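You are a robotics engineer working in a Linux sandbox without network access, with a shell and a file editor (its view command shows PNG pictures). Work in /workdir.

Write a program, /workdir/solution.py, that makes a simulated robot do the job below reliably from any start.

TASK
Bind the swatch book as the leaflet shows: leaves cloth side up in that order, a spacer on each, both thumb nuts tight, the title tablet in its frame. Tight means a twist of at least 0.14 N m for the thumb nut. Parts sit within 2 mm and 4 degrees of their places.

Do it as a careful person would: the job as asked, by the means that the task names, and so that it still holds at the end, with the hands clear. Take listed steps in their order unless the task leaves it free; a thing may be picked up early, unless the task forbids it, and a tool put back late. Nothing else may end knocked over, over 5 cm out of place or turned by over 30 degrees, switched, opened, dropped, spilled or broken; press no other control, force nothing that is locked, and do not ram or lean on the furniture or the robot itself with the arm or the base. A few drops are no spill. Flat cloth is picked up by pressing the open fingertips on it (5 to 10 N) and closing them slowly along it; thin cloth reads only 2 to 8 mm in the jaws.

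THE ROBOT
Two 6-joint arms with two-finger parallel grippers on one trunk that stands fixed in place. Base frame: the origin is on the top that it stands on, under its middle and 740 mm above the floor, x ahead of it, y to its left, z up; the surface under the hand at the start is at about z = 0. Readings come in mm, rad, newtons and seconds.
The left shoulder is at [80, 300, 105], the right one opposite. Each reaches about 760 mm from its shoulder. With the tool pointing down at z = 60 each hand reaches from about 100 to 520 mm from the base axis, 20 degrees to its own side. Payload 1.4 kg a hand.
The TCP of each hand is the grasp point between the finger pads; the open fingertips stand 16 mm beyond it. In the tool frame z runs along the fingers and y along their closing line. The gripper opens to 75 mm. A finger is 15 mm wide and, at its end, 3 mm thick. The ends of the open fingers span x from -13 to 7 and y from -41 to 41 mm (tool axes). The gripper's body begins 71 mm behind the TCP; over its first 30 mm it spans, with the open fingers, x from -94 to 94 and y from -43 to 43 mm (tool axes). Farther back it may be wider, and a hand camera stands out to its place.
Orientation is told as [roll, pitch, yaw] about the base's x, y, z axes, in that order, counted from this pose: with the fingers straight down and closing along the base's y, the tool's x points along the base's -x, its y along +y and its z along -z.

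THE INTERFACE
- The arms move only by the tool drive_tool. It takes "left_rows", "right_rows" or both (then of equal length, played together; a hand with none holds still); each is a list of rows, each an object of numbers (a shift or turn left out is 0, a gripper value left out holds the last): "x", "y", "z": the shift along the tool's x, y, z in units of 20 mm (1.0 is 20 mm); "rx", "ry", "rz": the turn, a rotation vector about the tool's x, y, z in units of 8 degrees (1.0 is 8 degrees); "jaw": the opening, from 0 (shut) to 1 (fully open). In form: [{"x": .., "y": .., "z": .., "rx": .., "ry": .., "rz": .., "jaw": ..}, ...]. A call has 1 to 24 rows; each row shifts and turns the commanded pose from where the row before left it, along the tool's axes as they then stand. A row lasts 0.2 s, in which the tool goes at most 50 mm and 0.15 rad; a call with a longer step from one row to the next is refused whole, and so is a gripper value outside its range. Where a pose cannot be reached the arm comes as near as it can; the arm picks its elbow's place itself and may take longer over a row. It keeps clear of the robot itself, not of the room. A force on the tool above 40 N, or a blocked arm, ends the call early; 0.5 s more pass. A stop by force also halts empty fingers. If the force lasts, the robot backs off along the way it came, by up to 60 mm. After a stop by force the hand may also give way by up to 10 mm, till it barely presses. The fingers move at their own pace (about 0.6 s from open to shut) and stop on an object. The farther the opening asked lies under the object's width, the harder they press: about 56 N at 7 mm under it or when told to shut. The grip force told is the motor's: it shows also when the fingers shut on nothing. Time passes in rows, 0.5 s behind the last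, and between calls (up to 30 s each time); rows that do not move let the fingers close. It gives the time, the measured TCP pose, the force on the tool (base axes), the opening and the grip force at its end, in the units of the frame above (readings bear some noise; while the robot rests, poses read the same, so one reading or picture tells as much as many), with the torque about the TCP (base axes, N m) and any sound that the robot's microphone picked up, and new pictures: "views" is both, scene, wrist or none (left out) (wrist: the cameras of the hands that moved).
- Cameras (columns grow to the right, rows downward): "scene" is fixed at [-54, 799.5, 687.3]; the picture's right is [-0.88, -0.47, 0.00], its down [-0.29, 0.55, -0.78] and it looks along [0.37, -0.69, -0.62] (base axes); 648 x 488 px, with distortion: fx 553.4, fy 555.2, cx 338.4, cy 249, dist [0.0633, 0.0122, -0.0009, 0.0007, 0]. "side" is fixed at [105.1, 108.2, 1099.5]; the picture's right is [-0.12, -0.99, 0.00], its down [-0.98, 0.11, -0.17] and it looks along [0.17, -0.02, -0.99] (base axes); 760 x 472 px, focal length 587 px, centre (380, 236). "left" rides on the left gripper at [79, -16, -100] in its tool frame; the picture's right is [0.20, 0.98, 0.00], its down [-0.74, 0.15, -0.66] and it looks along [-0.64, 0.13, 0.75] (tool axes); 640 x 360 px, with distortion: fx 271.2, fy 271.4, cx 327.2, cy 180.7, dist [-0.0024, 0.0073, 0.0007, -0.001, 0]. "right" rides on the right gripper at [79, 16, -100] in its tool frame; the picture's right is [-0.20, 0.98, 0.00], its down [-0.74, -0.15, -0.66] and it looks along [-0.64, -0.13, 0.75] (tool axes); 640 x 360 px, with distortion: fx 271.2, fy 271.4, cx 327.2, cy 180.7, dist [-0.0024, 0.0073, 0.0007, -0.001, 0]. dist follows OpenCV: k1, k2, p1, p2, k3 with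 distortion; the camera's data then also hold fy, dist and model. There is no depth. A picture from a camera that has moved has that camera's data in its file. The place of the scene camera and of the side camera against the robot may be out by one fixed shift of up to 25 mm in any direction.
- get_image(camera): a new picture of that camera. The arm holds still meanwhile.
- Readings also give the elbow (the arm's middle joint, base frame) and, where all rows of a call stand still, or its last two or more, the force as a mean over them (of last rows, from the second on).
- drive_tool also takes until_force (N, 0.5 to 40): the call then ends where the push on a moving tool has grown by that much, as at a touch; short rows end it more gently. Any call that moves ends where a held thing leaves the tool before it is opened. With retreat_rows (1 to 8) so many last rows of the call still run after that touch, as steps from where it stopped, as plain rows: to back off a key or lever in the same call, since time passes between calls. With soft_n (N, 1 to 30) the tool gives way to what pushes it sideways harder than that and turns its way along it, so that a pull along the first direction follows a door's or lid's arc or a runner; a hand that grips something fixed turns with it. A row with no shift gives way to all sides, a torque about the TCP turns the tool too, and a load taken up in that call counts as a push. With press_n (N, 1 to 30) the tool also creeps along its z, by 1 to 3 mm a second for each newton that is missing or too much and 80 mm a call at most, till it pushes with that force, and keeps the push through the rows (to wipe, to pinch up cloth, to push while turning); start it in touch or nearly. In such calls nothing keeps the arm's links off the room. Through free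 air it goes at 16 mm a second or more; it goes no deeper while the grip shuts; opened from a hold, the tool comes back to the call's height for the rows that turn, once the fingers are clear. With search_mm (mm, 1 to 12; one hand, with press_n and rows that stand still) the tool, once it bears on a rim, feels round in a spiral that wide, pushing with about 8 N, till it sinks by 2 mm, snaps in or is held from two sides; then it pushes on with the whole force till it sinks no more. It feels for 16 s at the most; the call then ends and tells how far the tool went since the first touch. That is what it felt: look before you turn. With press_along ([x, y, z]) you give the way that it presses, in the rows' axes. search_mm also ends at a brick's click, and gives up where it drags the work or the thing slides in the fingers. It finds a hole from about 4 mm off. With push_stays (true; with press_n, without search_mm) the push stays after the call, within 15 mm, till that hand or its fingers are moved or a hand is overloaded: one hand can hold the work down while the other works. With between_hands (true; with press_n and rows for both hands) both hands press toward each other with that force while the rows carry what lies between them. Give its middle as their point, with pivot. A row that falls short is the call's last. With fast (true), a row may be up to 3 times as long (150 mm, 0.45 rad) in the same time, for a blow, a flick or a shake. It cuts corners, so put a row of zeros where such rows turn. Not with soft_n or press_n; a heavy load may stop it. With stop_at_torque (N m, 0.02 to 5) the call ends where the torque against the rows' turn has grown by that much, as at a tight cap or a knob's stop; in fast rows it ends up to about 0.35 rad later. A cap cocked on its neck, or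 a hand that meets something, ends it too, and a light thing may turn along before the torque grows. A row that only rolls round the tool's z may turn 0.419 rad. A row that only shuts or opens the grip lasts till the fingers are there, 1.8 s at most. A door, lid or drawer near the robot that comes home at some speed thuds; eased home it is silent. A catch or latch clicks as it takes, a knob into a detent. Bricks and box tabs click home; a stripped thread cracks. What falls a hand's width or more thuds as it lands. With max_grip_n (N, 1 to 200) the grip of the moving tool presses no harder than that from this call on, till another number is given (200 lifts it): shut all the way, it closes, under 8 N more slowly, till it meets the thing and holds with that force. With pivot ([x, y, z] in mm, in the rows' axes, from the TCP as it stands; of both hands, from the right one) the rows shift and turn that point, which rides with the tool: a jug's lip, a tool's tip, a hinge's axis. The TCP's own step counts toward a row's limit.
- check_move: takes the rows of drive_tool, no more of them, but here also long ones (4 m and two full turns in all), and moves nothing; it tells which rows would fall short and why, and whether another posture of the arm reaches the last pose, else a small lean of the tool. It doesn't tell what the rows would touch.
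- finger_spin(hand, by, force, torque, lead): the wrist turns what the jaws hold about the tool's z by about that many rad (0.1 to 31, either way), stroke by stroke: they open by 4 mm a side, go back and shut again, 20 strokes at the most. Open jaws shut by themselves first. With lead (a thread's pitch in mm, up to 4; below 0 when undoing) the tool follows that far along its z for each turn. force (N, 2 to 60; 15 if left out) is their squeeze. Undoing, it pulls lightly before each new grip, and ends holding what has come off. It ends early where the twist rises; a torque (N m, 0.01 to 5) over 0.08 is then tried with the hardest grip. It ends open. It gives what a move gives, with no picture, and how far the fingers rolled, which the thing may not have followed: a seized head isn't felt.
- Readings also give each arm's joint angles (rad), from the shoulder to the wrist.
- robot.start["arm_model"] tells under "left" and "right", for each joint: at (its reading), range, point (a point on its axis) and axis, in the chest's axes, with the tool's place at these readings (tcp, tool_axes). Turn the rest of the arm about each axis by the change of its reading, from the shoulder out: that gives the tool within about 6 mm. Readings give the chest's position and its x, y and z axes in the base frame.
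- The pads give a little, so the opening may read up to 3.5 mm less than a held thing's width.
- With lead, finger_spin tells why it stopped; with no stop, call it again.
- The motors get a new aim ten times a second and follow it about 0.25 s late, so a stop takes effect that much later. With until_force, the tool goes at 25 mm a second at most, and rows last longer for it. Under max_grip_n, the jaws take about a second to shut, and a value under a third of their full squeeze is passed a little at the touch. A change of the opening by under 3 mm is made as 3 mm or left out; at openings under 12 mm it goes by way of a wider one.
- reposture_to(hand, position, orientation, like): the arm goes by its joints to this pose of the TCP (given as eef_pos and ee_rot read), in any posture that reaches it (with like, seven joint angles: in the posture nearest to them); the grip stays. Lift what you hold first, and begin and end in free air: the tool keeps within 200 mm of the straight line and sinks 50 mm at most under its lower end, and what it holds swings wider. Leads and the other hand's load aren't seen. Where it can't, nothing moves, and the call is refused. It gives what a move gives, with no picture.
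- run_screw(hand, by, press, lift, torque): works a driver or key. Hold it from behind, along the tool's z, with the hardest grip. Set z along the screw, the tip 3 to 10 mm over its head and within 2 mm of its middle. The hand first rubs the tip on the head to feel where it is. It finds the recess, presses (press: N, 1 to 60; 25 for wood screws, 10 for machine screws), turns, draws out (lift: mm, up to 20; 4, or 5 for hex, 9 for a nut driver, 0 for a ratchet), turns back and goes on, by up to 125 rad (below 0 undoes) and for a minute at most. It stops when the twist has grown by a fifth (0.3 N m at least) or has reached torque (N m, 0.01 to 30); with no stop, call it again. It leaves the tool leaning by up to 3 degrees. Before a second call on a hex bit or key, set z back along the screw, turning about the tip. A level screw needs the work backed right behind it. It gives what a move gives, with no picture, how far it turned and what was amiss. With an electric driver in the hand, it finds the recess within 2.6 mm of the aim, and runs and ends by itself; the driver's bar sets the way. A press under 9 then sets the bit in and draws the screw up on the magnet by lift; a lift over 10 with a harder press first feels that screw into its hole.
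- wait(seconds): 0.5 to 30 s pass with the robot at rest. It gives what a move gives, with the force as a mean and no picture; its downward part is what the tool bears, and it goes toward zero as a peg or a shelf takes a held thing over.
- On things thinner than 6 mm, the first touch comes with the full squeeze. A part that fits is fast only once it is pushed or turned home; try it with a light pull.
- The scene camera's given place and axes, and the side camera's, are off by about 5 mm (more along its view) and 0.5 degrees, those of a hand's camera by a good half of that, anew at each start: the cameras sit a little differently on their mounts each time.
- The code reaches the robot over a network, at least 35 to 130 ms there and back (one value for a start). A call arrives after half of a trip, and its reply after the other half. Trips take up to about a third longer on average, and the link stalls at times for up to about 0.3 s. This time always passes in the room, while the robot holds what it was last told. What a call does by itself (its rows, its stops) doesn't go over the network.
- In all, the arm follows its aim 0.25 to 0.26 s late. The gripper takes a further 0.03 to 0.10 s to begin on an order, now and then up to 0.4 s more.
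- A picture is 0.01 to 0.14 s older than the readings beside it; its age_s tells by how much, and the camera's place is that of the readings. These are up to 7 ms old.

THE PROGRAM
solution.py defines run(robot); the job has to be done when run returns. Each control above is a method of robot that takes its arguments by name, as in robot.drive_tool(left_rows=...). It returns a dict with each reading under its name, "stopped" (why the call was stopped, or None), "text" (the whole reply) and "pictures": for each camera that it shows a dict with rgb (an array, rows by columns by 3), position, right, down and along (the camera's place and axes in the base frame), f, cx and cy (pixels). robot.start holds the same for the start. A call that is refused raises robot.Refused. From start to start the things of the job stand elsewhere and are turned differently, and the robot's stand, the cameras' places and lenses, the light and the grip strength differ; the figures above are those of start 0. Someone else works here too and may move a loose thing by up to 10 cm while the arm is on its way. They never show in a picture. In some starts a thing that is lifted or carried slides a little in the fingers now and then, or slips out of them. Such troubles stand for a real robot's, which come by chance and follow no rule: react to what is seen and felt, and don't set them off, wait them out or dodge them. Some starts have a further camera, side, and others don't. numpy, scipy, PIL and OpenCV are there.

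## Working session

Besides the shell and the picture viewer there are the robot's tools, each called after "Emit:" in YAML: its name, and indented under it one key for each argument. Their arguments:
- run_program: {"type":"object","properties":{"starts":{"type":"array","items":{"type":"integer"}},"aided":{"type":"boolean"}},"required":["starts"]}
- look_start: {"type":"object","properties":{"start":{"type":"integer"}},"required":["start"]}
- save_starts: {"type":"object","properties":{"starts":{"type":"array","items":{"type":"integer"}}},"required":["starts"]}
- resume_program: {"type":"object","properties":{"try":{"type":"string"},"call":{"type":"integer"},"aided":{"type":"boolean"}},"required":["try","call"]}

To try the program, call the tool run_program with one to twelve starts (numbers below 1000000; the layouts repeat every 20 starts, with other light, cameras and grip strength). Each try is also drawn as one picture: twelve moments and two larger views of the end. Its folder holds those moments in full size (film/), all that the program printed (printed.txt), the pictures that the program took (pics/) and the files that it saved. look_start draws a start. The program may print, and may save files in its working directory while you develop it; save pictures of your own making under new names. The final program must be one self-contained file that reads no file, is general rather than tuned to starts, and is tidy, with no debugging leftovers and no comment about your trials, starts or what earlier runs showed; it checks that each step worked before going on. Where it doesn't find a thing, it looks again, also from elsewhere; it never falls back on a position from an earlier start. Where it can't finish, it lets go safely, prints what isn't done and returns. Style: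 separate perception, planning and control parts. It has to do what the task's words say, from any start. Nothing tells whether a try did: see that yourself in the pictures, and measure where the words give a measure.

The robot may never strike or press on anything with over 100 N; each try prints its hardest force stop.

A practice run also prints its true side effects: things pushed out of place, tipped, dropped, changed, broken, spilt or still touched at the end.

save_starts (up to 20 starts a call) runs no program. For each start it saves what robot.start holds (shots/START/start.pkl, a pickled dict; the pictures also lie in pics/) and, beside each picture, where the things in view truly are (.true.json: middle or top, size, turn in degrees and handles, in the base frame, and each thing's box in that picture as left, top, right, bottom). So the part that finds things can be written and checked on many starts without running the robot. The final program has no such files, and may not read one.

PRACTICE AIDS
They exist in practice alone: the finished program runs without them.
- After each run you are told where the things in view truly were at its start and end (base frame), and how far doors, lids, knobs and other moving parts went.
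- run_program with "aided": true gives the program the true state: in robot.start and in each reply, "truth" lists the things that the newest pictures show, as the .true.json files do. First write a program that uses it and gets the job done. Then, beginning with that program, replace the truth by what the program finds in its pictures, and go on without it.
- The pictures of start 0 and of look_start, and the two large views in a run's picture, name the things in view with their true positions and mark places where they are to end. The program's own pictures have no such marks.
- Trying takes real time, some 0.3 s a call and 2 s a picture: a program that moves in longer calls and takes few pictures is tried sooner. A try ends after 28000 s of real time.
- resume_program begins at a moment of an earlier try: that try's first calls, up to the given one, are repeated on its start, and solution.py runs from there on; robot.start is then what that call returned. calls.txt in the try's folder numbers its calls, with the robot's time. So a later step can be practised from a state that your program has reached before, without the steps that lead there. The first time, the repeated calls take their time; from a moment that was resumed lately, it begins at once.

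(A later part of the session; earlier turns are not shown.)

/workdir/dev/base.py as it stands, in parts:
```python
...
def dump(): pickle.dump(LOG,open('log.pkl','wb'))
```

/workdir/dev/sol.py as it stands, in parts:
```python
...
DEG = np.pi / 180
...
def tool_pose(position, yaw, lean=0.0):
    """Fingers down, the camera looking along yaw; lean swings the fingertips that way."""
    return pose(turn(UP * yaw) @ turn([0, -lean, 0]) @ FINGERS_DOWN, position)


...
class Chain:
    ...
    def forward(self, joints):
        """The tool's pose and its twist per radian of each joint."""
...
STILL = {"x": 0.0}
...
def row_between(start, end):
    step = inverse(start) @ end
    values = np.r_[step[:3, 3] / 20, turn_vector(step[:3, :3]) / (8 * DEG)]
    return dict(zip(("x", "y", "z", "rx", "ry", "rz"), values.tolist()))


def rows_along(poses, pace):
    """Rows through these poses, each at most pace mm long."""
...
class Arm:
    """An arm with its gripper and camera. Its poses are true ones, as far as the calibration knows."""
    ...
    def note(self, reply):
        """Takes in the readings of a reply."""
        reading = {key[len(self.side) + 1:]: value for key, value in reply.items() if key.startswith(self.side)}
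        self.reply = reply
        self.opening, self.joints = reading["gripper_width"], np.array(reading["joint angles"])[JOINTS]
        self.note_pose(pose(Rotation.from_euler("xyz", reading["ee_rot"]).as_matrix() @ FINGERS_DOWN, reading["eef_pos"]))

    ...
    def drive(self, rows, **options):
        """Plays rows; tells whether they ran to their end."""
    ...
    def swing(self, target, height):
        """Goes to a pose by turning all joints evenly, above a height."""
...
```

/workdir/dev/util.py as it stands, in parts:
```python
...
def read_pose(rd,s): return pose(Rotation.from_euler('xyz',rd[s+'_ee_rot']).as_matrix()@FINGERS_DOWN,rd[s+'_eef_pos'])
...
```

```bash
cd /workdir && cat src/3b_finder.py src/4_kinematics.py
```

```text
# ======================================================================================================
# Perception: finding things, and reading the leaflet
# ======================================================================================================

ROUGH = ((4.0, 4.0, 0.05), (0.05, 0.05, 3.5))
ASKEW = ((4.0, 4.0, 4.0), (6.0, 4.0, 3.5))
STANDING = ((1.5, 1.5, 0.3), (0.1, 0.1, 0.01))
TOPPLED = ((1.0, 1.0, 1.0), (5.0, 3.0, 0.01))
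NUT_STANCES = np.array([0, 52, 90, 180]) * DEG  # the tilts at which a nut comes to rest
LEAFLET_LEAN = 30 * DEG
LEAFLET_CLOTHS = ((88, 219), (-45, 220), (-178, 221), (88, 133), (-45, 133))  # of each leaf that a panel adds


def tone(rgb):
    return np.log(np.add(rgb, 8.0)) @ OPPONENT.T


def likeness(tones, colour):
    """How well tones fit a colour, from 0 to 1. Brightness and saturation may differ more than hue."""
    hue = (tone(colour) - tone(COLOURS["paper"]))[1:]
    along = unit(hue + 1e-6)
    error = tones - tone(colour)
    parts = (error[..., 0] / 0.45, error[..., 1:] @ along / (0.07 + 0.25 * length(hue)),
             error[..., 1:] @ (-along[1], along[0]) / (0.06 + 0.08 * length(hue)))
    return np.exp(-0.5 * sum(part ** 2 for part in parts))


def template(body):
    """Points on a body's outline seen from above, and points inside it by colour, all counted from its middle."""
    corners = (body.skeleton - body.middle)[:, :2]
    hull = corners[ConvexHull(corners).vertices]
    hull = np.vstack([hull, hull[:1]])
    way = np.r_[0, np.cumsum(length(np.diff(hull, axis=0)))]
    outline = np.transpose([np.interp(np.linspace(0, way[-1], 28, endpoint=False), way, axis) for axis in hull.T])
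    inside = np.vstack([outline * (0.9, 0.7), outline * (0.8, 0.2)])
    colours = cast_rays([body.at(np.eye(4))], body.middle + UP * 5000, np.c_[inside, np.zeros(56)] + body.middle)[1]
    kinds, index, counts = np.unique(colours, axis=0, return_inverse=True, return_counts=True)
    return outline, [(tuple(kinds[k]), inside[index.ravel() == k]) for k in np.flatnonzero(counts >= 6)]


def slid(part, place, eye, level):
    """A part's place moved along the line of sight to a level."""
    sight = carry(place, part.middle) - eye
    return shifted(place, sight * (level - place[2, 3]) / sight[2])


class PlanView:
    """A picture redrawn as seen from above, with its colours balanced on the board."""

    CELL, CELLS, LEVEL = 2.5, 340, 13.0

    def __init__(self, picture, over_board):
        steps = (np.arange(self.CELLS) - self.CELLS / 2) * self.CELL
        self.points = np.stack(np.meshgrid(steps + picture.eye[0], steps + picture.eye[1], self.LEVEL, indexing="ij"),
                               axis=-1)[:, :, 0]
        pixels = picture.project(self.points)
        self.shown = picture.shows(pixels) & (length(self.points - picture.eye) < 500)
        self.tones = tone(picture.colours(pixels))
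        board = self.shown & (over_board(self.points) if over_board else True)
        for _ in range(8):
            weights = likeness(self.tones[board], COLOURS["board"])
            self.tones -= weights @ (self.tones[board] - tone(COLOURS["board"])) / (weights.sum() + 20)
        self.best_likeness = np.max([likeness(self.tones, colour) for colour in COLOURS.values()], axis=0) + 0.02
        slopes = np.gradient(cv2.GaussianBlur(self.tones * (1, 1.5, 1.5), (0, 0), 0.8), axis=(0, 1))
        self.edges = cv2.dilate(np.clip(length(np.dstack(slopes)) / 0.07 - 0.4, 0, 1), np.ones((3, 3)))

    def mean(self, values, cells, offsets):
        """The mean of a map over points around each of some cells; 0 where too few of them show."""
        rows, columns = np.moveaxis(np.clip(cells[:, None] + (offsets / self.CELL).round().astype(int),
                                            0, self.CELLS - 1), -1, 0)
        shown = self.shown[rows, columns]
        return (values[rows, columns] * shown).sum(axis=1) / np.maximum(shown.sum(axis=1), 0.7 * len(offsets))

    def candidates(self, body, count=5):
        """Scores, middles and yaws of places where a body may lie."""
        outline, areas = template(body)
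        maps = [likeness(self.tones, colour) ** 2 / self.best_likeness * self.shown for colour, _ in areas]
        reach = np.ones((int(body.size / 2 / self.CELL) | 1,) * 2)
        cells = np.argwhere(self.shown & np.all([cv2.dilate(values, reach) > 0.4 for values in maps], axis=0))
        cells = cells[cells.sum(axis=1) % 2 == 0]
        yaws = np.arange(0, 360 if len(areas) > 1 else 180 if body.size > 30 else 1, 6) * DEG
        scores = np.zeros((len(yaws), len(cells)))
        for score, yaw in zip(scores, yaws):
            turned, alive = turn(UP * yaw)[:2, :2].T, np.arange(len(cells))
            score[:] = 1
            for values, (_, inside) in zip(maps, areas):
                score[alive] *= self.mean(values, cells[alive], inside @ turned) ** (1 / len(areas))
                alive = np.flatnonzero(score > 0.2)
            score[score <= 0.2] = 0
            score[alive] *= self.mean(self.edges, cells[alive], outline @ turned) ** 2
            if len(areas) == 1 and body.name != "spacer":  # a spacer has the table's colour
                score[alive] *= (1 - self.mean(maps[0], cells[alive], (outline + 9 * unit(outline)) @ turned)) ** 2
        found, best = [], scores.max(axis=0)
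        while len(found) < count and len(best) and best.max() > 0.2:
            k = best.argmax()
            found.append((best[k], self.points[tuple(cells[k])], yaws[scores[:, k].argmax()]))
            best[length(cells - cells[k]) * self.CELL < min(body.size * 0.8, 35)] = 0
        return found


class Finder:
    """Finds the board, the parts and the leaflet in pictures and enters them in the scene."""

    def __init__(self, scene):
        self.scene = scene

    def find_book(self, arm):
        """Ties an arm to the scene if the back cover shows in its place on the board. The first arm anchors it."""
        picture, _ = self.scene.glance(arm)
        cover, fits = Body("back cover", back_cover_shape(), np.eye(4)), []
        for _, middle, yaw in PlanView(picture, None).candidates(cover, 2):
            orbit = np.eye(6)  # the camera is mostly off by a turn about what it shows
            orbit[:3, 3:] = np.cross(picture.eye - middle, np.eye(3))
            covariance = orbit @ spread(np.eye(4), (6, 6, 10), (3, 3, 3)) @ orbit.T
            for book in (flat(*middle[:2], 0, yaw + half) @ flat(-cover.middle[0]) for half in (0, np.pi)):
                bodies = [Body("board", board_shape(), book), cover.at(shifted(book, UP * BOARD_TOP))]
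                fits.append(Fit([copy.copy(picture)], covariance, bodies))
                for scale in (1.0, 0.5, 0.2):
                    fits[-1].search_camera(bodies, scale)
                fits[-1].refine()
        fit = max(fits, key=lambda trial: min(trial.support.values()), default=None)
        if fit is None or min(fit.support.values()) < 0.65:
            return False
        book, seen = fit.bodies[0].pose, fit.picture.pose
        if not self.scene.board:
            self.scene.anchor(flat(*picture.eye[:2], 0, twist_between(seen, picture.pose)[5]) @ flat(*-seen[:2, 3]) @ book)
        arm.calibration.learn(arm.joints, arm.mount, self.scene.board.pose @ inverse(book) @ seen, 4 * fit.covariance)
        self.fits=fits
        return True

    def find_parts(self, pictures):
        """Enters the missing parts that show in two or more pictures; nuts, and parts that lie on others, only from
        close ones. Gives the points where such pictures are lacking, the likeliest first."""
        missing, hints = [part for part in self.scene.parts if not part.found], []
        for picture in pictures if missing else ():
            picture.plan = picture.plan or PlanView(picture, self.scene.over_board)
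        for name in dict.fromkeys(part.name for part in missing):
            alike = [part for part in missing if part.name == name]
            candidates = [(score, self.covers(picture, middle), picture, middle, yaw) for picture in pictures
                          for score, middle, yaw in picture.plan.candidates(alike[0])]
            candidates.sort(key=lambda candidate: 0.4 * candidate[1] - candidate[0])
            for score, overlaps, picture, middle, yaw in candidates[:len(pictures) * len(alike) + 4]:
                if not alike or self.is_known(picture, alike[0], middle) or self.is_printed(picture, middle):
                    continue
                support, place = self.first_fit(picture, alike[0], middle, yaw)
                trial = alike[0].at(place)
                views = [view for view in pictures if view.shows_well(trial, CLOSE if overlaps or name == "nut" else FAR)]
                if support > 0.3 and len(views) < 2:
                    hints.append((score * support * (0.5 if overlaps else 1), name, trial.centre))
                elif support > 0.3:
                    place = self.locate(views, trial, 0.65 if overlaps else 0.55)
                    if place is not None:
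                        self.scene.enter(alike.pop(0), place)
        lacking = {part.name for part in missing if not part.found}
        return [hint for hint in sorted(hints, key=lambda hint: -hint[0]) if hint[1] in lacking]

    def covers(self, picture, point):
        """Whether a known thing, the board aside, shows at a point."""
        return bool(np.isfinite(cast_rays(self.scene.bodies[1:], picture.eye, point[None])[0][0]))

    def is_printed(self, picture, point):
        """Whether a point lies behind the leaflet, which shows pictures of the parts."""
        return cast_rays([self.scene.leaflet], picture.eye, point[None])[0][0] < 1.03

    def find_again(self, pictures, part):
        """Enters a part that has gone if it lies where it was, or right under there."""
        fallen = flat(*part.position[:2], self.scene.level_under(part, part.pose), heading(part.pose))
        for guess in (part.pose, fallen) if pictures and part.kind != "nut" else ():
            support, place = self.scene.try_pose(pictures, part, guess, NEAR)
            if support > 0.75:
                return self.scene.enter(part, place)

    def is_known(self, picture, part, point):
        """Whether a point lies in line with a found part of the same name."""
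        sight = unit(point - picture.eye)
        return any(length(np.cross(other.centre - picture.eye, sight)) < 0.6 * part.width
                   for other in self.scene.parts if other.found and other.name == part.name)

    def first_fit(self, picture, part, point, yaw):
        """Fits a part where the line of sight to a point meets what is known."""
        way = min(cast_rays(self.scene.bodies, picture.eye, point[None])[0][0], picture.eye[2] / (picture.eye - point)[2])
        level = (picture.eye + way * (point - picture.eye))[2]
        guess = flat(*point, yaw) @ flat(*-part.middle * (1, 1, 1.5))
        guess = slid(part, guess, picture.eye, level + (4 if level < RISER_TOP and part.kind != "nut" else 0))
        return self.scene.try_pose([picture], part, guess, ROUGH)

    def locate(self, views, part, needed):
        """The pose of a part if it shows near its guessed one in most views, or None."""
        sightings = [(view, *self.scene.try_pose([view], part, part.pose, ROUGH)) for view in views]
        sightings = sorted(sightings, key=lambda sighting: -sighting[1])[:max(2, len(views) * 3 // 4)]
        self.note = [round(s[1], 2) for s in sightings], len(views)
        if sightings[-1][1] < 0.3:
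            return None
        views, supports, places = zip(*sightings)
        if part.kind == "nut":
            support, place = self.fit_stance(views, part, places)
        else:
            scatter, place = self.fit_level(views, part, places)
            support = np.mean(supports) * (scatter < 2.5)
            if support < 0.8 and all(view.shows_well(part, CLOSE) for view in views):
                askew = self.scene.try_pose(views, part, place, ASKEW)
                support, place = askew if askew[0] > support + 0.12 else (support, place)
        self.note += (round(support, 2), round(tilt(place) / DEG))
        sunken = min(body.distance(part.at(place).points()).min() for body in self.scene.bodies)
        return place if support > needed and sunken > -2.5 else None

    def fit_level(self, views, part, places):
        """Lays a flat part on the level on which the views agree best; gives their scatter and its pose."""
        levels = {self.scene.level_under(part, part.pose), self.scene.floor(part.centre)}
        trials = []
        for level in levels | ({RISER_TOP} if self.scene.over_board(part.centre) else set()):
            laid = np.array([slid(part, place, view.eye, level) for view, place in zip(views, places)])
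            middle = np.median(laid[:, :3, 3], axis=0)
            scatter = np.median(length(laid[:, :3, 3] - middle)) - 0.4 * (level == RISER_TOP)
            trials.append((scatter, flat(*middle, heading(laid.mean(axis=0)))))
        return min(trials, key=lambda trial: trial[0])

    def fit_stance(self, views, nut, places):
        """Fits a nut in each stance in which it may rest; gives the best fit."""
        level, trials = self.scene.level_under(nut, nut.pose), []
        for angle in NUT_STANCES:
            for yaw in np.arange(0, 360, 30 if 0 < angle < np.pi else 360) * DEG:
                turned = flat(yaw=yaw) @ pose(turn((0, angle, 0)))
                head = carry(turned, UP * NUT_HEAD)
                height = level + head[2] - carry(turned, nut.skeleton)[:, 2].min()
                feet = [slid(nut, place, view.eye, height - NUT_HEAD)[:3, 3] for view, place in zip(views, places)]
                guess = shifted(turned, np.mean(feet, axis=0) + UP * NUT_HEAD - head)
                support, place = self.scene.try_pose(views, nut, guess, TOPPLED if angle else STANDING)
                trials.append((support + 0.04 * (angle == 0), place))
            if trials[0][0] > 0.92:
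                break
        self.trials = trials
        return max(trials, key=lambda trial: trial[0])

    def read_leaflet(self, picture):
        """The cloths in the leaflet's order, or None. The leaflet leans along one of the board's long sides."""
        book = self.scene.board.pose
        side = np.sign(book[:3, 1] @ picture.pose[:3, 2])
        foot = book @ flat(np.mean(BOARD_X), BOARD_Y[int(side > 0)], BOARD_TOP, side * np.pi / 2)
        places = np.array([foot @ flat(back, 0, 0, yaw * DEG) @ pose(turn((0, LEAFLET_LEAN, 0))) @ flat(0, aside, up)
                           for back in range(-5, 50, 9) for yaw in (-4, 0, 4)
                           for aside in range(-120, 121, 4) for up in (-6, -3, 0, 3, 6)])
        samples = np.array([[(0, y + dy, z + dz) for dy, dz in ((-9, -2), (0, -2.5), (0, 2.5), (9, 2), (0, 20))]
                            for y, z in LEAFLET_CLOTHS]).reshape(-1, 3)
        pixels = picture.project(samples @ places[:, :3, :3].transpose(0, 2, 1) + places[:, None, :3, 3])
        tones = tone(picture.colours(pixels)).reshape(len(places), 5, 5, 3)
        hues = (tones[:, :, :4] - tones[:, :, 4:])[..., 1:]
        cloths = np.array([tone(COLOURS[cloth]) - tone(COLOURS["paper"]) for cloth in CLOTHS])[:, 1:]
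        errors = length(hues[:, :, :, None] - 1.2 * cloths) / length(cloths)
        fits = np.exp(-2 * errors ** 2).mean(axis=2) * picture.shows(pixels).reshape(-1, 5, 5).all(axis=2)[..., None]
        orders = np.array(list(itertools.permutations(range(5))))
        scores = fits[:, np.arange(5), orders].min(axis=2)
        place, order = np.unravel_index(scores.argmax(), scores.shape)
        self.leaflet_score = scores.max(), np.sort(scores.max(axis=0))[-2]
        if scores.max() < 0.35:
            return None
        self.scene.leaflet = Body("leaflet", leaflet_shape(), places[place])
        self.scene.fixtures.append(self.scene.leaflet)
        return [CLOTHS[k] for k in orders[order]]


# ======================================================================================================
# Planning: where an arm can go, and where it truly is
# ======================================================================================================

JOINTS = [0, 1, 3, 4, 5, 6]  # of the seven readings, those of real joints


class Chain:
    """An arm's kinematics as the robot tells them."""

    def __init__(self, model, chest):
        self.home, self.limits = np.array(model["at"])[JOINTS], np.array(model["range"])[JOINTS]
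        self.axes, self.points = unit(np.array(model["axis"])[JOINTS]), np.array(model["point"])[JOINTS] + chest
        self.tool = pose(Rotation.from_matrix(np.array(model["tool_axes"]).T).as_matrix(), np.add(model["tcp"], chest))

    def forward(self, joints):
        """The tool's pose and its twist per radian of each joint."""
        rotation, shift = np.eye(3), np.zeros(3)
        axes, points = np.zeros((2, 6, 3))
        for k, (axis, point, angle) in enumerate(zip(self.axes, self.points, joints - self.home)):
            axes[k], points[k] = rotation @ axis, rotation @ point + shift
            rotation = rotation @ turn(axis * angle)
            shift = points[k] - rotation @ point
        tool = pose(rotation, shift) @ self.tool
        return tool, np.vstack([np.cross(axes, tool[:3, 3] - points).T, axes.T])

    def solve(self, target, seed=None):
        """Joint angles for a pose, regardless of their limits, or None."""
        if seed is None:
            reach = target[:3, 3] - self.points[0]
            bearing = np.arctan2(reach[1], reach[0])
            seed = self.home + np.array([bearing, 0, 0, 0, 0, wrapped(tool_yaw(target) - bearing)]) * self.axes[:, 2]
        joints, weights = np.array(seed, float), np.array([1, 1, 1, 200, 200, 200])
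        for _ in range(25):
            tool, jacobian = self.forward(joints)
            error, jacobian = twist_between(tool, target) * weights, jacobian * weights[:, None]
            if length(error) < 0.01:
                return np.r_[joints[:5], wrapped(joints[5])]
            step = np.linalg.solve(jacobian.T @ jacobian + 25 * np.eye(6), jacobian.T @ error)
            joints += step * min(1, 0.5 / np.abs(step).max())
        return None

    def margin(self, joints):
        """How far the joints are from their limits."""
        return min((joints - self.limits[:, 0]).min(), (self.limits[:, 1] - joints).min())


class Calibration:
    """A Kalman filter for how the tool's true pose differs from what the motors read.

    Its state holds offsets of the joints, a shift of the arm's foot, a twist of the tool, and a last twist
    that holds only near the pose of the latest picture.
    """

    LOCAL = np.array([0.7, 0.7, 0.7, 0.25 * DEG, 0.25 * DEG, 0.25 * DEG])
    PICTURE = np.array([0.15, 0.15, 0.15, 0.05 * DEG, 0.05 * DEG, 0.05 * DEG])

    def __init__(self, chain):
        self.chain, self.state, self.last_fix = chain, np.zeros(21), chain.tool
        joints = np.array([3.5, 1.0, 1.0, 2.5, 2.5, 2.5]) * DEG
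        self.covariance = np.diag(np.r_[joints, [25, 25, 8], [0.7] * 3, [0.25 * DEG] * 3, self.LOCAL] ** 2)

    def nearness(self, tool):
        twist = twist_between(self.last_fix, tool)
        return np.exp(-(length(twist[:3]) + 150 * length(twist[3:])) / 200)

    def lasting(self, joints, state):
        bent = shifted(self.chain.forward(joints + state[:6])[0], state[6:9])
        return bent @ pose(turn(state[12:15]), state[9:12])

    def tool(self, joints):
        tool = self.lasting(joints, self.state)
        return nudged(tool, self.state[15:] * self.nearness(tool))

    def joints_for(self, target, seed=None):
        state = self.state
        bent = nudged(target, -state[15:] * self.nearness(target)) @ inverse(pose(turn(state[12:15]), state[9:12]))
        joints = self.chain.solve(shifted(bent, -state[6:9]), seed)
        return None if joints is None else joints - state[:6]

    def camera(self, joints, mount, state):
        """The camera's pose for a state, and its slopes."""
        poses = [nudged(self.lasting(joints, other), other[15:]) @ mount
                 for other in np.vstack([state, state + 1e-4 * np.eye(21)])]
        return poses[0], np.array([twist_between(poses[0], other) for other in poses[1:]]).T / 1e-4

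    def expect(self, joints, mount):
        """Moves the filter to the pose of a new picture; gives the camera's pose and covariance."""
        tool = self.lasting(joints, self.state)
        kept = np.r_[np.ones(15), np.full(6, self.nearness(tool))]
        self.state, self.last_fix = self.state * kept, tool
        self.covariance = self.covariance * np.outer(kept, kept) + np.diag((1 - kept ** 2) * np.r_[np.zeros(15), self.LOCAL] ** 2)
        camera, slopes = self.camera(joints, mount, self.state)
        return camera, slopes @ self.covariance @ slopes.T + np.diag(self.PICTURE ** 2)

    def learn(self, joints, mount, seen, covariance):
        """Takes in the camera's pose and covariance after a fit that began with what expect gave."""
        state = self.state
        for _ in range(3):
            camera, slopes = self.camera(joints, mount, state)
            expected = slopes @ self.covariance @ slopes.T + np.diag(self.PICTURE ** 2)
            gain = self.covariance @ slopes.T @ np.linalg.inv(expected)
            state = self.state + gain @ (twist_between(camera, seen) + slopes @ (state - self.state))
        self.state, self.covariance = state, self.covariance - gain @ (expected - covariance) @ gain.T
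```

```bash
cd /workdir && cat src/5_planner.py; cat dev/logproxy.py; cat dev/util.py; cat dev/t9.py; cat build.py
```

```text
# ======================================================================================================
# Planning: views, grips, and free spots where a part is put down to be gripped anew
# ======================================================================================================

TRAVEL_HEIGHT = 70.0  # fingertips and load pass over the posts at this height
JAW_ROOM = 13.0  # how much wider than a part the jaws open
SIGHT = np.array([-np.sin(0.38), 0, np.cos(0.38)])  # the tool's camera sees this way clear of the fingers
UPRIGHT = 15 * DEG

# Views over the left half of the table, mirrored for the right arm: x, y, z, yaw and lean in degrees
FIRST_VIEWS = ((290, 130, 200, -10, 14), (200, 150, 160, -10, 2), (200, 400, 160, 5, 3), (400, 250, 170, -10, 9))
FURTHER_VIEWS = ((330, 330, 160, -90, 0), (200, 220, 160, -100, 0), (380, 120, 200, -17, 25), (420, 420, 190, 10, 20),
                 (330, 400, 160, 80, 0), (200, 450, 160, 100, 0))


def tool_at_tips(point, yaw, lean):
    """The tool's pose with the lowest bit of the fingertips at a point."""
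    tool = tool_pose((0, 0, 0), yaw, lean)
    lowest = min(carry(tool, (x, 0, FINGERTIP))[2] for x in (6.9, FINGER_SECTIONS[0][1]))
    corner = carry(tool, (np.clip(15 * lean, -4, 5), 0, FINGERTIP))
    return shifted(tool, np.subtract(point, (*corner[:2], lowest)))


@functools.lru_cache(maxsize=None)
def hand_hull(opening):
    return Body("hand", hand_shape(opening) + [box((-94, 100), 43, (-125, -71), "finger")], np.eye(4))


def gap(body, others):
    """A lower bound of a body's distance from others, up to 30 mm."""
    points, least = body.points(), 30.0
    low, high = points.min(axis=0) - least, points.max(axis=0) + least
    for other in others:
        theirs = other.points()
        if np.all(theirs.max(axis=0) > low) and np.all(theirs.min(axis=0) < high):
            least = min(least, other.distance(points).min(), body.distance(theirs).min())
    return least


class ClearanceMap:
    """The horizontal distance from all that stands higher than a level."""

    CELL = 2.0
    CORNER = np.array([-100.0, -800.0])

    def __init__(self, bodies, level):
        free = np.ones((800, 450), np.uint8)
        for body in bodies:
            for solid in body.shape:
                corners = carry(body.pose, solid.corners)
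                if corners[:, 2].max() > level:
                    cells = ((corners[:, :2] - self.CORNER) / self.CELL).round().astype(np.int32)
                    cv2.fillConvexPoly(free, cv2.convexHull(cells), 0)
        self.distance = cv2.distanceTransform(free, cv2.DIST_L2, 5) * self.CELL

    def at(self, points):
        cells = ((points[..., :2] - self.CORNER) / self.CELL).round().astype(int)
        cells = np.clip(cells, 0, np.array(self.distance.shape[::-1]) - 1)
        return self.distance[cells[..., 1], cells[..., 0]]


class Planner:
    """The first arm mounts the parts; the other brings what it can't reach. A grip is a part's pose in the tool's frame."""

    def __init__(self, scene, arms):
        self.scene, self.arms = scene, arms

    def can_view(self, arm, tool):
        return arm.reaches(tool) and gap(hand_hull(FULL_OPENING).at(tool), self.scene.fixtures) > 20

    def table_views(self, arm, views):
        side, tools = np.sign(arm.foot[1]), []
        for x, y, z, yaw, lean in views:
            options = [tool_pose((x, side * y, z - drop), side * yaw * DEG, lean * DEG) for drop in (0, 20, 40, 60)]
            tools += [tool for tool in options if self.can_view(arm, tool)][:1]
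        return tools

    def views_of(self, point, height, arms=None):
        """Up to three views of a point from different sides, each as an arm and its pose."""
        views = []
        for arm in arms or sorted(self.arms, key=lambda other: length(point - other.foot)):
            for aside in (0, 55, -55, 90, -90, 28, -28):
                for lean in (0, 15, 30):
                    tool = tool_pose(UP * height, arm.bearing(point) + aside * DEG, lean * DEG)
                    eye, sight = (tool @ arm.mount)[:3, 3], tool[:3, :3] @ SIGHT
                    tool = shifted(tool, point - eye - sight * (point[2] - eye[2]) / sight[2])
                    if len(views) < 3 and self.can_view(arm, tool):
                        views.append((arm, tool))
                        break
        return sorted(views, key=lambda view: (view[0].side, -view[1][1, 3]))

    def leaflet_views(self):
        """Views of the place behind the board's middle."""
        middle = carry(self.scene.board.pose, (np.mean(BOARD_X), np.mean(BOARD_Y), 0))
        views = []
        for ahead, aside, lean in ((60, 30, 56), (30, 120, 58), (0, 60, 52)):
            for arm in self.arms:
                side = np.sign(arm.foot[1])
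                tool = tool_pose(middle + (ahead, side * aside, 230), -side * aside / 350, lean * DEG)
                views += [(arm, tool)] * self.can_view(arm, tool)
        return views

    def obstacles(self, part):
        return [body for body in self.scene.bodies + self.scene.fixtures if body is not part]

    def grips(self, part, place, last):
        """Ways to take a part that lies at a place, the best first; last ones are fit for mounting it."""
        if part.kind == "nut":
            stations, heights = [0], [4.5]
            yaws, leans = range(0, 360, 30), [0] if last else [0, 20, 32]
        elif part.kind == "tablet":
            stations, heights = [0, -10], [2.6 if last else 0.7]
            yaws, leans = [0] if last else [0, 180], [0, 15, 25, 32]
        else:
            heights = [-3.0, 0.0] if place[2, 3] > self.scene.floor(carry(place, part.middle)) + 5 else [0.0]
            if part.kind == "spacer":
                stations, yaws = [0], [0, 180]
            else:
                stations, yaws = ([5, -12, 22], [0]) if last else ([60, 30, 90, 5, 120], [0, 180])
            leans = [0, 12, 22] if last else [0, 20, -20, 30, -30]
        return [inverse(tool_at_tips((station, 0, height), yaw * DEG, lean * DEG))
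                for height in heights for lean in leans for station in stations for yaw in yaws]

    def can_hold(self, arm, part, place, grip, clearance=2.5):
        """Whether the arm gets down to a part at a place with this grip, the open hand touching nothing."""
        tool = place @ inverse(grip)
        if not (arm.reaches(tool) and arm.reaches(shifted(tool, UP * max(TRAVEL_HEIGHT + 3 - place[2, 3], 25)), 0.02)):
            return False
        hand = hand_hull(part.width + JAW_ROOM).at(shifted(tool, UP * (clearance + 0.3)))
        return gap(hand, self.obstacles(part)) > clearance

    def spots(self, part, room, stance=np.eye(4)):
        """Places on the board with room around the part, those between the arms first."""
        book, feet = self.scene.board.pose, np.array([arm.foot for arm in self.arms])
        step = 18.0 if part.kind == "nut" else 6.0
        grid = carry(book, list(itertools.product(np.arange(BOARD_X[0] + 20, BOARD_X[1] - 20, max(step, 12.0)),
                                                  np.arange(BOARD_Y[0] + 20, BOARD_Y[1] - 20, step), [BOARD_TOP])))
        reach = length(grid[:, None] - feet)
        grid = grid[np.argsort(reach.max(axis=1))][:np.sum(reach[:, 0] < 520)]
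        free = ClearanceMap(self.obstacles(part), BOARD_TOP + 1)
        points = carry(stance, part.skeleton)
        stance = shifted(stance, -np.r_[carry(stance, part.middle)[:2], points[:, 2].min()])
        turns = [flat(yaw=heading(book) + yaw * DEG) @ stance
                 for yaw in sorted(range(-180, 180, 30 if part.kind == "nut" else 10), key=abs)]
        for position in grid[free.at(grid) > part.width / 2 + room]:
            for turned in turns:
                place = shifted(turned, position)
                if free.at(carry(place, part.skeleton)).min() > room:
                    yield place

    def release_place(self, part, spot, grip):
        """Where a part is let go over a spot, so that the fingertips stay above what it will lie on."""
        tips = carry(spot @ inverse(grip), [(x, 0, FINGERTIP) for x in (6.9, FINGER_SECTIONS[0][1])])
        return shifted(spot, UP * max(0.0, carry(spot, part.skeleton)[:, 2].min() - tips[:, 2].min()))

    def can_leave(self, arm, part, spot, grip):
        return self.can_hold(arm, part, self.release_place(part, spot, grip), grip, 3)

    def tips_on_board(self, part, place, grip):
        tips = [(0, side * (part.width + JAW_ROOM) / 2, FINGERTIP) for side in (1, -1)]
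        return self.scene.over_board(carry(place @ inverse(grip), tips), inset=3).all()

    def next_carry(self, part, goal):
        """The arm and grip for the next carry, and where to put the part down: None if it can go to its goal."""
        if part.kind == "nut" and tilt(part.pose) > UPRIGHT:
            return self.next_turn(part)
        mounter = self.arms[0]

        def fit_for_goal(place):
            return [grip for grip in self.grips(part, place, last=True) if self.goal_for(part, goal, grip) is not None]

        for grip in fit_for_goal(part.pose):
            if self.can_hold(mounter, part, part.pose, grip):
                return mounter, grip, None
        takes = [(arm, grip) for grip in self.grips(part, part.pose, last=False) for arm in self.arms
                 if self.can_hold(arm, part, part.pose, grip)]
        last_grips = fit_for_goal(flat(*self.scene.board.position[:2], BOARD_TOP))
        for room in (14, 7) if takes else ():
            for spot in self.spots(part, room):
                if any(self.tips_on_board(part, spot, grip) and self.can_hold(mounter, part, spot, grip, 5)
                       for grip in last_grips):
                    for arm, grip in takes:
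                        if self.can_leave(arm, part, spot, grip):
                            return arm, grip, spot
        for arm, grip in takes:  # at least nearer, to be turned or handed over from there
            for spot in itertools.islice(self.spots(part, 10), 300):
                if length(spot[:3, 3] - part.position) > 30 and self.can_leave(arm, part, spot, grip):
                    return arm, grip, spot
        raise Trouble(f"no grip on the {part.name} is within reach")

    def next_turn(self, nut):
        """A carry that leaves a toppled nut as upright as can be: the hand takes it leaning one way and lets it go
        leaning the other."""
        head, axis = carry(nut.pose, UP * NUT_HEAD), nut.pose[:3, 2]
        tips = head - UP * min(4.8, head[2] - nut.points()[:, 2].min() - 1)
        yaws = np.arange(0, 360, 30) * DEG if axis[2] < -0.9 else np.arctan2(axis[1], axis[0]) + np.array([0, np.pi])
        leans, options = np.array([0, 15, -15, 26, -26, 33, -33, 38, -38]) * DEG, []
        for yaw, lean in itertools.product(yaws, leans):
            grip = inverse(tool_at_tips(tips, yaw, lean)) @ nut.pose
            for arm in self.arms:
                if self.can_hold(arm, nut, nut.pose, grip):
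                    stances = [(tool_pose((0, 0, 0), 0, last) @ grip, last) for last in leans]
                    options += [(max(tilt(stance), UPRIGHT) + 0.1 * (abs(lean) + abs(last)), arm, grip, stance)
                                for stance, last in stances]
        for _, arm, grip, stance in sorted(options, key=lambda option: option[0])[:40]:
            for spot in itertools.islice(self.spots(nut, 25, stance), 480):
                if self.scene.over_board(spot[:3, 3], inset=35) and self.can_leave(arm, nut, spot, grip):
                    return arm, grip, spot
        raise Trouble("no grip on the toppled nut is within reach")

    def goal_for(self, part, goal, grip):
        """The goal, turned as far as the part's symmetry lets it, for the mounting arm with this grip; or None."""
        arm = self.arms[0]
        if part.kind == "nut":
            goal = flat(*goal[:3, 3], arm.bearing(goal[:3, 3]) - tool_yaw(inverse(grip)))
        if part.kind == "spacer" and grip[0, 0] > 0:
            goal = goal @ flat(yaw=np.pi)
        place = self.release_place(part, goal, grip)
        tool = place @ inverse(grip)
        return goal if arm.reaches(tool) and arm.reaches(shifted(tool, UP * (TRAVEL_HEIGHT + 3 - place[2, 3])), 0.02) else None
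import pickle as _pk, time as _time, traceback as _tb, sys as _sys
np.set_printoptions(precision=2,suppress=True,linewidth=250)
_LOG=dict(n=0,k=-1,data=[],job=None)
class Proxy:
    def __init__(s,robot,n=0): s._r=robot; s.start=robot.start; _LOG['n']=n; s.Refused=robot.Refused; _LOG['truth']=robot.start.get('truth');_LOG['t']=robot.start['t']
    def __getattr__(s,k):
        f=getattr(s._r,k)
        def call(**kw):
            _LOG['n']+=1; r=f(**kw);_LOG['t']=r.get('t',_LOG['t'])
            if r.get('stopped') and 'stop_at_torque' not in kw: print('   STOPPED',_LOG['n'],k,r['stopped'])
            if 'sound' in r.get('text',''): print('   SOUND',_LOG['n'],[l for l in r['text'].split('\n') if 'sound' in l])
            if r.get('truth'): _LOG['truth']=r['truth']
            if k=='get_image': _LOG['k']+=1
            return r
        return call
def tw(a,b): return twist_between(a,b)*[1,1,1,57.3,57.3,57.3]
def pz(p): return np.r_[p[:3,3],Rotation.from_matrix(p[:3,:3]).as_euler('xyz',degrees=True)].round(1)
def _things():
    T=_LOG.get('truth') or []
    return T.get('things',T) if isinstance(T,dict) else T
def _world():
    for t in _things():
        if t['name']=='binding board': _LOG['by']=t['centre'][1]
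    b=_LOG['job'].scene.board
    return flat(330,_LOG['by']+57,0,-90*DEG)@inverse(b.pose) if 'by' in _LOG and b else None
def truth_of(body):
    W=_world()
    if W is None: return ''
    mid=carry(W,body.centre)
    T=[t for t in _things() if body.name.split()[0] in t['name'] and 'centre' in t]
    if not T: return 'no truth'
    t=min(T,key=lambda t:length(np.array(t['centre'])-mid));return 'ERR %s yaw %.1f/%s tilt %.1f/%s'%((mid-t['centre']).round(1),heading(W@body.pose)/DEG,t['yaw'],tilt(body.pose)/DEG,t['tilt'])
def _wrap(cls,name,after):
    f=getattr(cls,name)
    def g(self,*a,**k): return after(f,self,*a,**k)
    setattr(cls,name,g)
def _note(sc,arm,pic):
    _LOG['data'].append(dict(n=_LOG['n'],k=_LOG['k'],side=arm.side,pose=pic.pose,mount=arm.mount,opening=arm.opening,bodies=[(b.name,b.pose,b.held) for b in sc.bodies],leaflet=sc.leaflet and sc.leaflet.pose))
def _look(f,self,arm,*a,**k):
    before=arm.pose;g=arm.grip;was=[p for p in self.parts if p.found];t=_time.process_time();pic=f(self,arm,*a,**k);t=_time.process_time()-t
    fit=pic.fit;n=sum(fit.count.values());sup=sum(fit.count[b]*fit.support[b] for b in fit.count)/max(n,1)
    print('  look',_LOG['n'],arm.side[0],pz(arm.pose)[:3].round(),'innov',tw(before,arm.pose).round(1),'n%d %.2f'%(n,sup),'t%.1f'%t,'F',arm.reply.get(arm.side+'_contact_force'),*['GONE '+p.name for p in was if not p.found])
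    if arm.load: print('      load %.2f'%arm.load.support,pz(arm.load.pose),'dgrip',tw(g,arm.grip).round(1),'slide %.1f'%arm.load.slide if arm.load.kind=='nut' else '',truth_of(arm.load))
    _note(self,arm,pic);return pic
_wrap(Scene,'look',_look)
def _measure(f,self,pic,body,*a,**k):
    b=body.pose;r=f(self,pic,body,*a,**k);print('      measure',body.name,'%.2f'%body.support,pz(body.pose),'d',tw(b,body.pose).round(1),truth_of(body));return r
_wrap(Scene,'measure',_measure)
def _enter(f,self,part,place):
    f(self,part,place);print('    FOUND',part.name,pz(part.pose),str(getattr(_LOG['job'].finder,'note','')).replace('np.float64',''),truth_of(part))
_wrap(Scene,'enter',_enter)
def _find(f,self,pics):
    t=_time.process_time();h=f(self,pics);print('  find_parts',len(pics),'t%.1f'%(_time.process_time()-t),'missing',[p.name for p in self.scene.parts if not p.found],'hints',[(round(float(s),2),n,p.round().tolist()) for s,n,p in h[:5]]);return h
_wrap(Finder,'find_parts',_find)
def _book(f,self,arm):
    r=f(self,arm);print('  find_book',_LOG['n'],arm.side,r,pz(self.scene.board.pose) if r else '');return r
_wrap(Finder,'find_book',_book)
def _leaflet(f,self,pic):
    r=f(self,pic);print('  leaflet',r,np.array(self.leaflet_score),pz(self.scene.leaflet.pose) if r else '');return r
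_wrap(Finder,'read_leaflet',_leaflet)
def _jaws(f,self,*a,**k):
    r=f(self,*a,**k)
    if a[0]==0: print('      jaws',_LOG['n'],self.opening,self.reply[self.side+'_grasp_force'])
    return r
_wrap(Arm,'set_jaws',_jaws)
def _home(f,self,target,*a,**k):
    n=_LOG['n'];f(self,target,*a,**k);print('      home_in',_LOG['n'],'tries',_LOG['n']-n,tw(target,self.pose))
_wrap(Arm,'home_in',_home)
def _roll(f,self,angle,*a,**k):
    j=self.joints[5];r=f(self,angle,*a,**k)
    if angle>0: print('      roll',_LOG['n'],'%.2f'%angle,'%.2f->%.2f'%(j,self.joints[5]),r,pz(self.pose)[:3],'F',self.reply[self.side+'_contact_force'],'T',self.reply[self.side+'_ft_torque'][2])
    return r
_wrap(Arm,'roll',_roll)
def _twist(f,self):
    r=f(self);print('      twist %.3f'%r);return r
_wrap(Arm,'twist',_twist)
for _n in ('pick','put_down','thread','screw','seat'):
    def _step(f,self,arm,*a,_n=_n,**k):
        part=arm.load or a[0]
        print(_LOG['n'],'==',_n,arm.side,part.name,'t',_LOG['t'],pz(part.pose) if _n=='pick' else pz(a[0]),('tool '+str(pz(part.pose@inverse(a[1])))) if _n=='pick' else '');return f(self,arm,*a,**k)
    _wrap(Handling,_n,_step)
def _insert(f,self,arm,base,rim,depth,is_in):
    def logged(place):
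        r=is_in(place);print('      IS_IN',r,pz(place));return r
    return f(self,arm,base,rim,depth,logged)
_wrap(Handling,'insert',_insert)
def save_state():
    job=_LOG['job'];keep=[(a.robot,a.reply) for a in job.arms],job.failures,job.finder.__dict__.pop('fits',None),job.finder.__dict__.pop('trials',None)
    for a in job.arms: a.robot=None;a.reply={k:v for k,v in a.reply.items() if k not in('pictures',)}
    job.failures=None
    _pk.dump((_LOG['n'],_LOG.get('by'),job),open('state_%04d.pkl'%_LOG['n'],'wb'))
    for a,(r,p) in zip(job.arms,keep[0]): a.robot=r;a.reply=p
    job.failures=keep[1]
    _pk.dump(_LOG['data'],open('data.pkl','wb'))
def _next(f,self,name,*a):
    save_state();print(_LOG['n'],'#### next',name,'t',_LOG['t'],'cpu %.0f'%_time.process_time());return f(self,name,*a)
_wrap(Job,'next_part',_next)
def _init(f,self,*a):
    _LOG['job']=self;f(self,*a)
_wrap(Job,'__init__',_init)
import types as _ty
_m=_sys.modules['sol']=_ty.ModuleType('sol')
for _k,_v in list(globals().items()):
    if isinstance(_v,type) and _v.__module__==__name__: _v.__module__='sol';setattr(_m,_k,_v)
def resume(robot,path):
    n,by,job=_pk.load(open(path,'rb'));robot=Proxy(robot,n);_LOG['job']=job
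    if by is not None: _LOG['by']=by
    for a in job.arms: a.robot=robot
    job.failures=(Trouble,robot.Refused)
    return job
_run=run
def run(robot):
    import io,contextlib
    out=open('log.txt','w',buffering=1)
    with contextlib.redirect_stdout(out):
        try:
            if 'STATE' in globals():
                job=resume(robot,STATE);job.work()
            else: _run(Proxy(robot))
        except Exception: _tb.print_exc(file=out)
        finally: _pk.dump(_LOG['data'],open('data.pkl','wb'))
        print('END',_LOG['n'],'t',_LOG['t'],'cpu %.0f'%_time.process_time())
    L=open('log.txt').read().split('\n')
    print('\n'.join([l[:110] for l in L if l.startswith(('Trying','While','Not done','END','Traceback')) or 'Error' in l][-8:]))
import sys; sys.path.insert(0,'/workdir/dev')
from sol import *
from grid import grid
import pickle, time
np.set_printoptions(precision=2,suppress=True,linewidth=200)
def read_pose(rd,s): return pose(Rotation.from_euler('xyz',rd[s+'_ee_rot']).as_matrix()@FINGERS_DOWN,rd[s+'_eef_pos'])
def data_pose(d):
    u,_,vt=np.linalg.svd(np.stack([d['right'],d['down'],d['along']],1));return pose(u@vt,d['position'])
def overlay(pic,bodies,scene=None,k=2,gamma=0.7):
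    im=np.clip((pic.rgb[...,::-1]/255)**gamma*255,0,255).astype(np.uint8)
    im=cv2.resize(im,None,fx=k,fy=k,interpolation=cv2.INTER_CUBIC)
    cs,_=cv2.findContours(cv2.resize(pic.covered,None,fx=k,fy=k,interpolation=cv2.INTER_NEAREST),cv2.RETR_LIST,cv2.CHAIN_APPROX_NONE)
    cv2.drawContours(im,cs,-1,(255,150,0),1)
    o=Outline([pic],bodies,scene or bodies)
    if len(o.points):
        off,f=o.matches(2.0)
        for p,a,b in zip(o.pixels,off,f):
            cv2.circle(im,tuple(np.round(((p+.5)*k-.5)*16).astype(int)),16 if k<3 else 24,(0,255,0) if b and abs(a)<1 else (0,255,255) if b else (0,0,255),-1,cv2.LINE_AA,4)
    return im
def scene_of(by):
    book=flat(330,by+57,0,-90*DEG)
    S=((1,1,.15),(.15,.15,.5))
    B=[Body('board',board_shape(),book),Body('back',back_cover_shape(),shifted(book,UP*6),((.4,.4,.05),(.05,.05,.2)))]
    for c,dy in dict(yellow=215,purple=305,blue=395,red=-305,green=-395).items(): B.append(Body(c,leaf_shape(c),flat(353,by+dy,14),S))
    B.append(Body('front',front_cover_shape(),flat(353,by-215,14),S))
    for dy in (160,270,380,-270,-380): B.append(Body('spacer',spacer_shape(),flat(255,by+dy,14,-90*DEG),S))
    B.append(Body('tablet',tablet_shape(),flat(455,by+80,14,-90*DEG),S))
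    return B

import glob,json,os
def body_named(name,place,held=False):
    if name=='board': b=Body(name,board_shape(),place)
    elif name=='back cover': b=Body(name,back_cover_shape(),place,((0.3, 0.3, 0.05), (0.05, 0.05, 0.15)))
    elif name.endswith('leaf'): b=Part('leaf',name.split()[0])
    else: b=Part(name)
    b.pose=place;b.held=held;b.found=True;return b
def load_run(run):
    D=pickle.load(open(f'/workdir/runs/{run}/data.pkl','rb'));fs=sorted((f for f in glob.glob(f'/workdir/runs/{run}/pics/*.png') if '/000_' not in f and f.endswith(('left.png','right.png'))),key=lambda f:int(os.path.basename(f).split('_')[0]))
    for d in D: d['file']=fs[d['k']]
    return {d['n']:d for d in D}
def raw(f):
    data=json.load(open(f[:-3]+'json'));data['rgb']=cv2.imread(f)[...,::-1];return data
def restore(d):
    pic=Picture(raw(d['file']),d['pose']);pic.cover(hand_model(round(d['opening'])).at(d['pose']@inverse(d['mount'])),3)
    sc=Scene();B=[body_named(*b) for b in d['bodies']];sc.board,sc.back_cover,sc.parts=B[0],B[1],B[2:]
    if d.get('leaflet') is not None: sc.leaflet=Body('leaflet',leaflet_shape(),d['leaflet']);sc.fixtures.append(sc.leaflet)
    return pic,sc
def pz(p): return np.r_[p[:3,3],Rotation.from_matrix(p[:3,:3]).as_euler('xyz',degrees=True)].round(1)
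from util import *
import sol
def load_job(path):
    n,by,job=pickle.load(open(path,'rb'));return job
if __name__=='__main__':
    job=load_job(sys.argv[1]);P=job.planner;part=[p for p in job.scene.parts if p.kind=='front cover'][0]
    arm,grip,spot=P.next_carry(part,job.scene.back_cover.pose@flat(z=31))
    a=part.pose@inverse(grip);b=P.release_place(part,spot,grip)@inverse(grip);print(arm.side,pz(a),pz(b))
    arm.load,arm.grip=part,grip
    A,B=arm.lifted(a,70),arm.lifted(b,70);ja,jb=arm.joints_for(A),arm.joints_for(B);print(arm.chain.limits.T)
    for j in np.linspace(ja,jb,12):
        t=arm.calibration.tool(j);l=arm.lifted(t,70);k=arm.calibration.joints_for(l,j);print(j,k,pz(l),round(arm.chain.margin(k),2))
import glob,sys
src=''.join(open(f).read() for f in sorted(glob.glob('/workdir/src/[0-9]*.py')))
open('/workdir/dev/sol.py','w').write(src)
if len(sys.argv)>1:
    extra='' if sys.argv[1]=='final' else ''.join('\n\n'+open(f).read() for f in sys.argv[1:])
    open('/workdir/solution.py','w').write(src+extra)
```

```bash
cd /workdir && cat > dev/e30.py <<'EOF'
import pickle as _pk
def run(robot):
    arm=Arm(robot,'left');out=[]
    arm.swing(tool_pose((330,100,110),-90*DEG),70)
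    arm.swing(tool_pose((330,40,100),-90*DEG),70)
    def step(dq,n=1,tag=''):
        a=arm.chain.forward(arm.joints)[0];b=arm.chain.forward(arm.joints+dq)[0]
        rows=[row_between(a,b)] if n==1 else rows_along([a,b],4)
        arm.drive(rows+[STILL])
        out.append((tag,np.array(dq),arm.joints.copy(),arm.read_pose.copy(),arm.reply['left_contact_force']))
    s=np.array([1,1,1,2,2,2])*0.002
    step(s*0,tag='ramp')
    for sign,n in ((1,14),(-1,24),(1,24)):
        for k in range(n): step(s*sign,tag='ramp')
    for sign,n in ((-1,5),(1,5),(-1,5)):
        for k in range(n): step(s*sign*4,tag='big')
    for k in range(14): step(-s*0.3,tag='tiny')
    for k in range(4):
        arm.note(robot.wait(seconds=2));out.append(('wait',s*0,arm.joints.copy(),arm.read_pose.copy(),arm.reply['left_contact_force']))
    _pk.dump(out,open('exp.pkl','wb'))
EOF
python build.py dev/e30.py; ls runs | tail -3
```

```text
022_start58
022_start7
022_start9
```

Emit:
run_program:
  starts: [5,11]
  aided: true

```text
start 5: the program ran to its end; ended at 109 s after 98 calls; force stops 0; side effects: none; picture: runs/023_start5/film.png
truly, at the start (base frame, mm): red swatch leaf middle [410.0, -215.0, 17.0], turned 0.0 degrees; card spacer middle [255.0, 470.0, 16.0], turned -90.0 degrees; yellow swatch leaf middle [410.0, 305.0, 17.0], turned 0.0 degrees; card spacer middle [255.0, 360.0, 16.0], turned -90.0 degrees; green swatch leaf middle [410.0, -305.0, 17.0], turned 0.0 degrees; card spacer middle [255.0, 250.0, 16.0], turned -90.0 degrees; blue swatch leaf middle [410.0, 485.0, 17.0], turned 0.0 degrees; card spacer middle [255.0, -180.0, 16.0], turned -90.0 degrees; purple swatch leaf middle [410.0, 395.0, 17.0], turned 0.0 degrees; card spacer middle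 [255.0, -290.0, 16.0], turned -90.0 degrees; front cover middle [412.0, -125.0, 18.0], turned 0.0 degrees; title tablet middle [455.0, 170.0, 17.0], turned -90.0 degrees; thumb nut middle [297.0, -57.0, 13.0], turned 152.0 degrees; thumb nut middle [210.0, 134.0, 13.0], turned 125.0 degrees; binding board middle [370.0, 90.0, 7.0], turned -90.0 degrees; back cover middle [330.0, 88.0, 28.0], turned -90.0 degrees
truly, at the end (base frame, mm): red swatch leaf middle [410.0, -215.0, 17.0], turned 0.0 degrees; card spacer middle [255.0, 470.0, 16.0], turned -90.0 degrees; yellow swatch leaf middle [410.0, 305.0, 17.0], turned 0.0 degrees; card spacer middle [255.0, 360.0, 16.0], turned -90.0 degrees; green swatch leaf middle [410.0, -305.0, 17.0], turned 0.0 degrees; card spacer middle [255.0, 250.0, 16.0], turned -90.0 degrees; blue swatch leaf middle [410.0, 485.0, 17.0], turned 0.0 degrees; card spacer middle [255.0, -180.0, 16.0], turned -90.0 degrees; purple swatch leaf middle [410.0, 395.0, 17.0], turned 0.0 degrees; card spacer middle [255.0, -290.0, 16.0], turned -90.0 degrees; front cover middle [412.0, -125.0, 18.0], turned 0.0 degrees; title tablet middle [455.0, 170.0, 17.0], turned -90.0 degrees; thumb nut middle [297.0, -57.0, 13.0], turned 152.0 degrees; thumb nut middle [210.0, 134.0, 13.0], turned 125.0 degrees; back cover middle [330.0, 88.0, 28.0], turned -90.0 degrees; binding board middle [370.0, 90.0, 7.0], turned -90.0 degrees

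start 11: the program ran to its end; ended at 107 s after 98 calls; force stops 0; side effects: none; picture: runs/023_start11/film.png
truly, at the start (base frame, mm): red swatch leaf middle [410.0, -315.0, 17.0], turned 0.0 degrees; card spacer middle [255.0, 370.0, 16.0], turned -90.0 degrees; yellow swatch leaf middle [410.0, 205.0, 17.0], turned 0.0 degrees; card spacer middle [255.0, 260.0, 16.0], turned -90.0 degrees; green swatch leaf middle [410.0, -405.0, 17.0], turned 0.0 degrees; card spacer middle [255.0, 150.0, 16.0], turned -90.0 degrees; blue swatch leaf middle [410.0, 385.0, 17.0], turned 0.0 degrees; card spacer middle [255.0, -280.0, 16.0], turned -90.0 degrees; purple swatch leaf middle [410.0, 295.0, 17.0], turned 0.0 degrees; card spacer middle [255.0, -390.0, 16.0], turned -90.0 degrees; front cover middle [412.0, -225.0, 18.0], turned 0.0 degrees; title tablet middle [455.0, 70.0, 17.0], turned -90.0 degrees; thumb nut middle [361.0, -141.0, 13.0], turned -153.0 degrees; thumb nut middle [433.0, -1.0, 13.0], turned 73.0 degrees; binding board middle [370.0, -10.0, 7.0], turned -90.0 degrees; back cover middle [330.0, -12.0, 28.0], turned -90.0 degrees
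truly, at the end (base frame, mm): red swatch leaf middle [410.0, -315.0, 17.0], turned 0.0 degrees; card spacer middle [255.0, 370.0, 16.0], turned -90.0 degrees; yellow swatch leaf middle [410.0, 205.0, 17.0], turned 0.0 degrees; card spacer middle [255.0, 260.0, 16.0], turned -90.0 degrees; green swatch leaf middle [410.0, -405.0, 17.0], turned 0.0 degrees; card spacer middle [255.0, 150.0, 16.0], turned -90.0 degrees; blue swatch leaf middle [410.0, 385.0, 17.0], turned 0.0 degrees; card spacer middle [255.0, -280.0, 16.0], turned -90.0 degrees; purple swatch leaf middle [410.0, 295.0, 17.0], turned 0.0 degrees; card spacer middle [255.0, -390.0, 16.0], turned -90.0 degrees; front cover middle [412.0, -225.0, 18.0], turned 0.0 degrees; title tablet middle [455.0, 70.0, 17.0], turned -90.0 degrees; thumb nut middle [361.0, -141.0, 13.0], turned -153.0 degrees; thumb nut middle [433.0, -1.0, 13.0], turned 73.0 degrees; back cover middle [330.0, -12.0, 28.0], turned -90.0 degrees; binding board middle [370.0, -10.0, 7.0], turned -90.0 degrees
```

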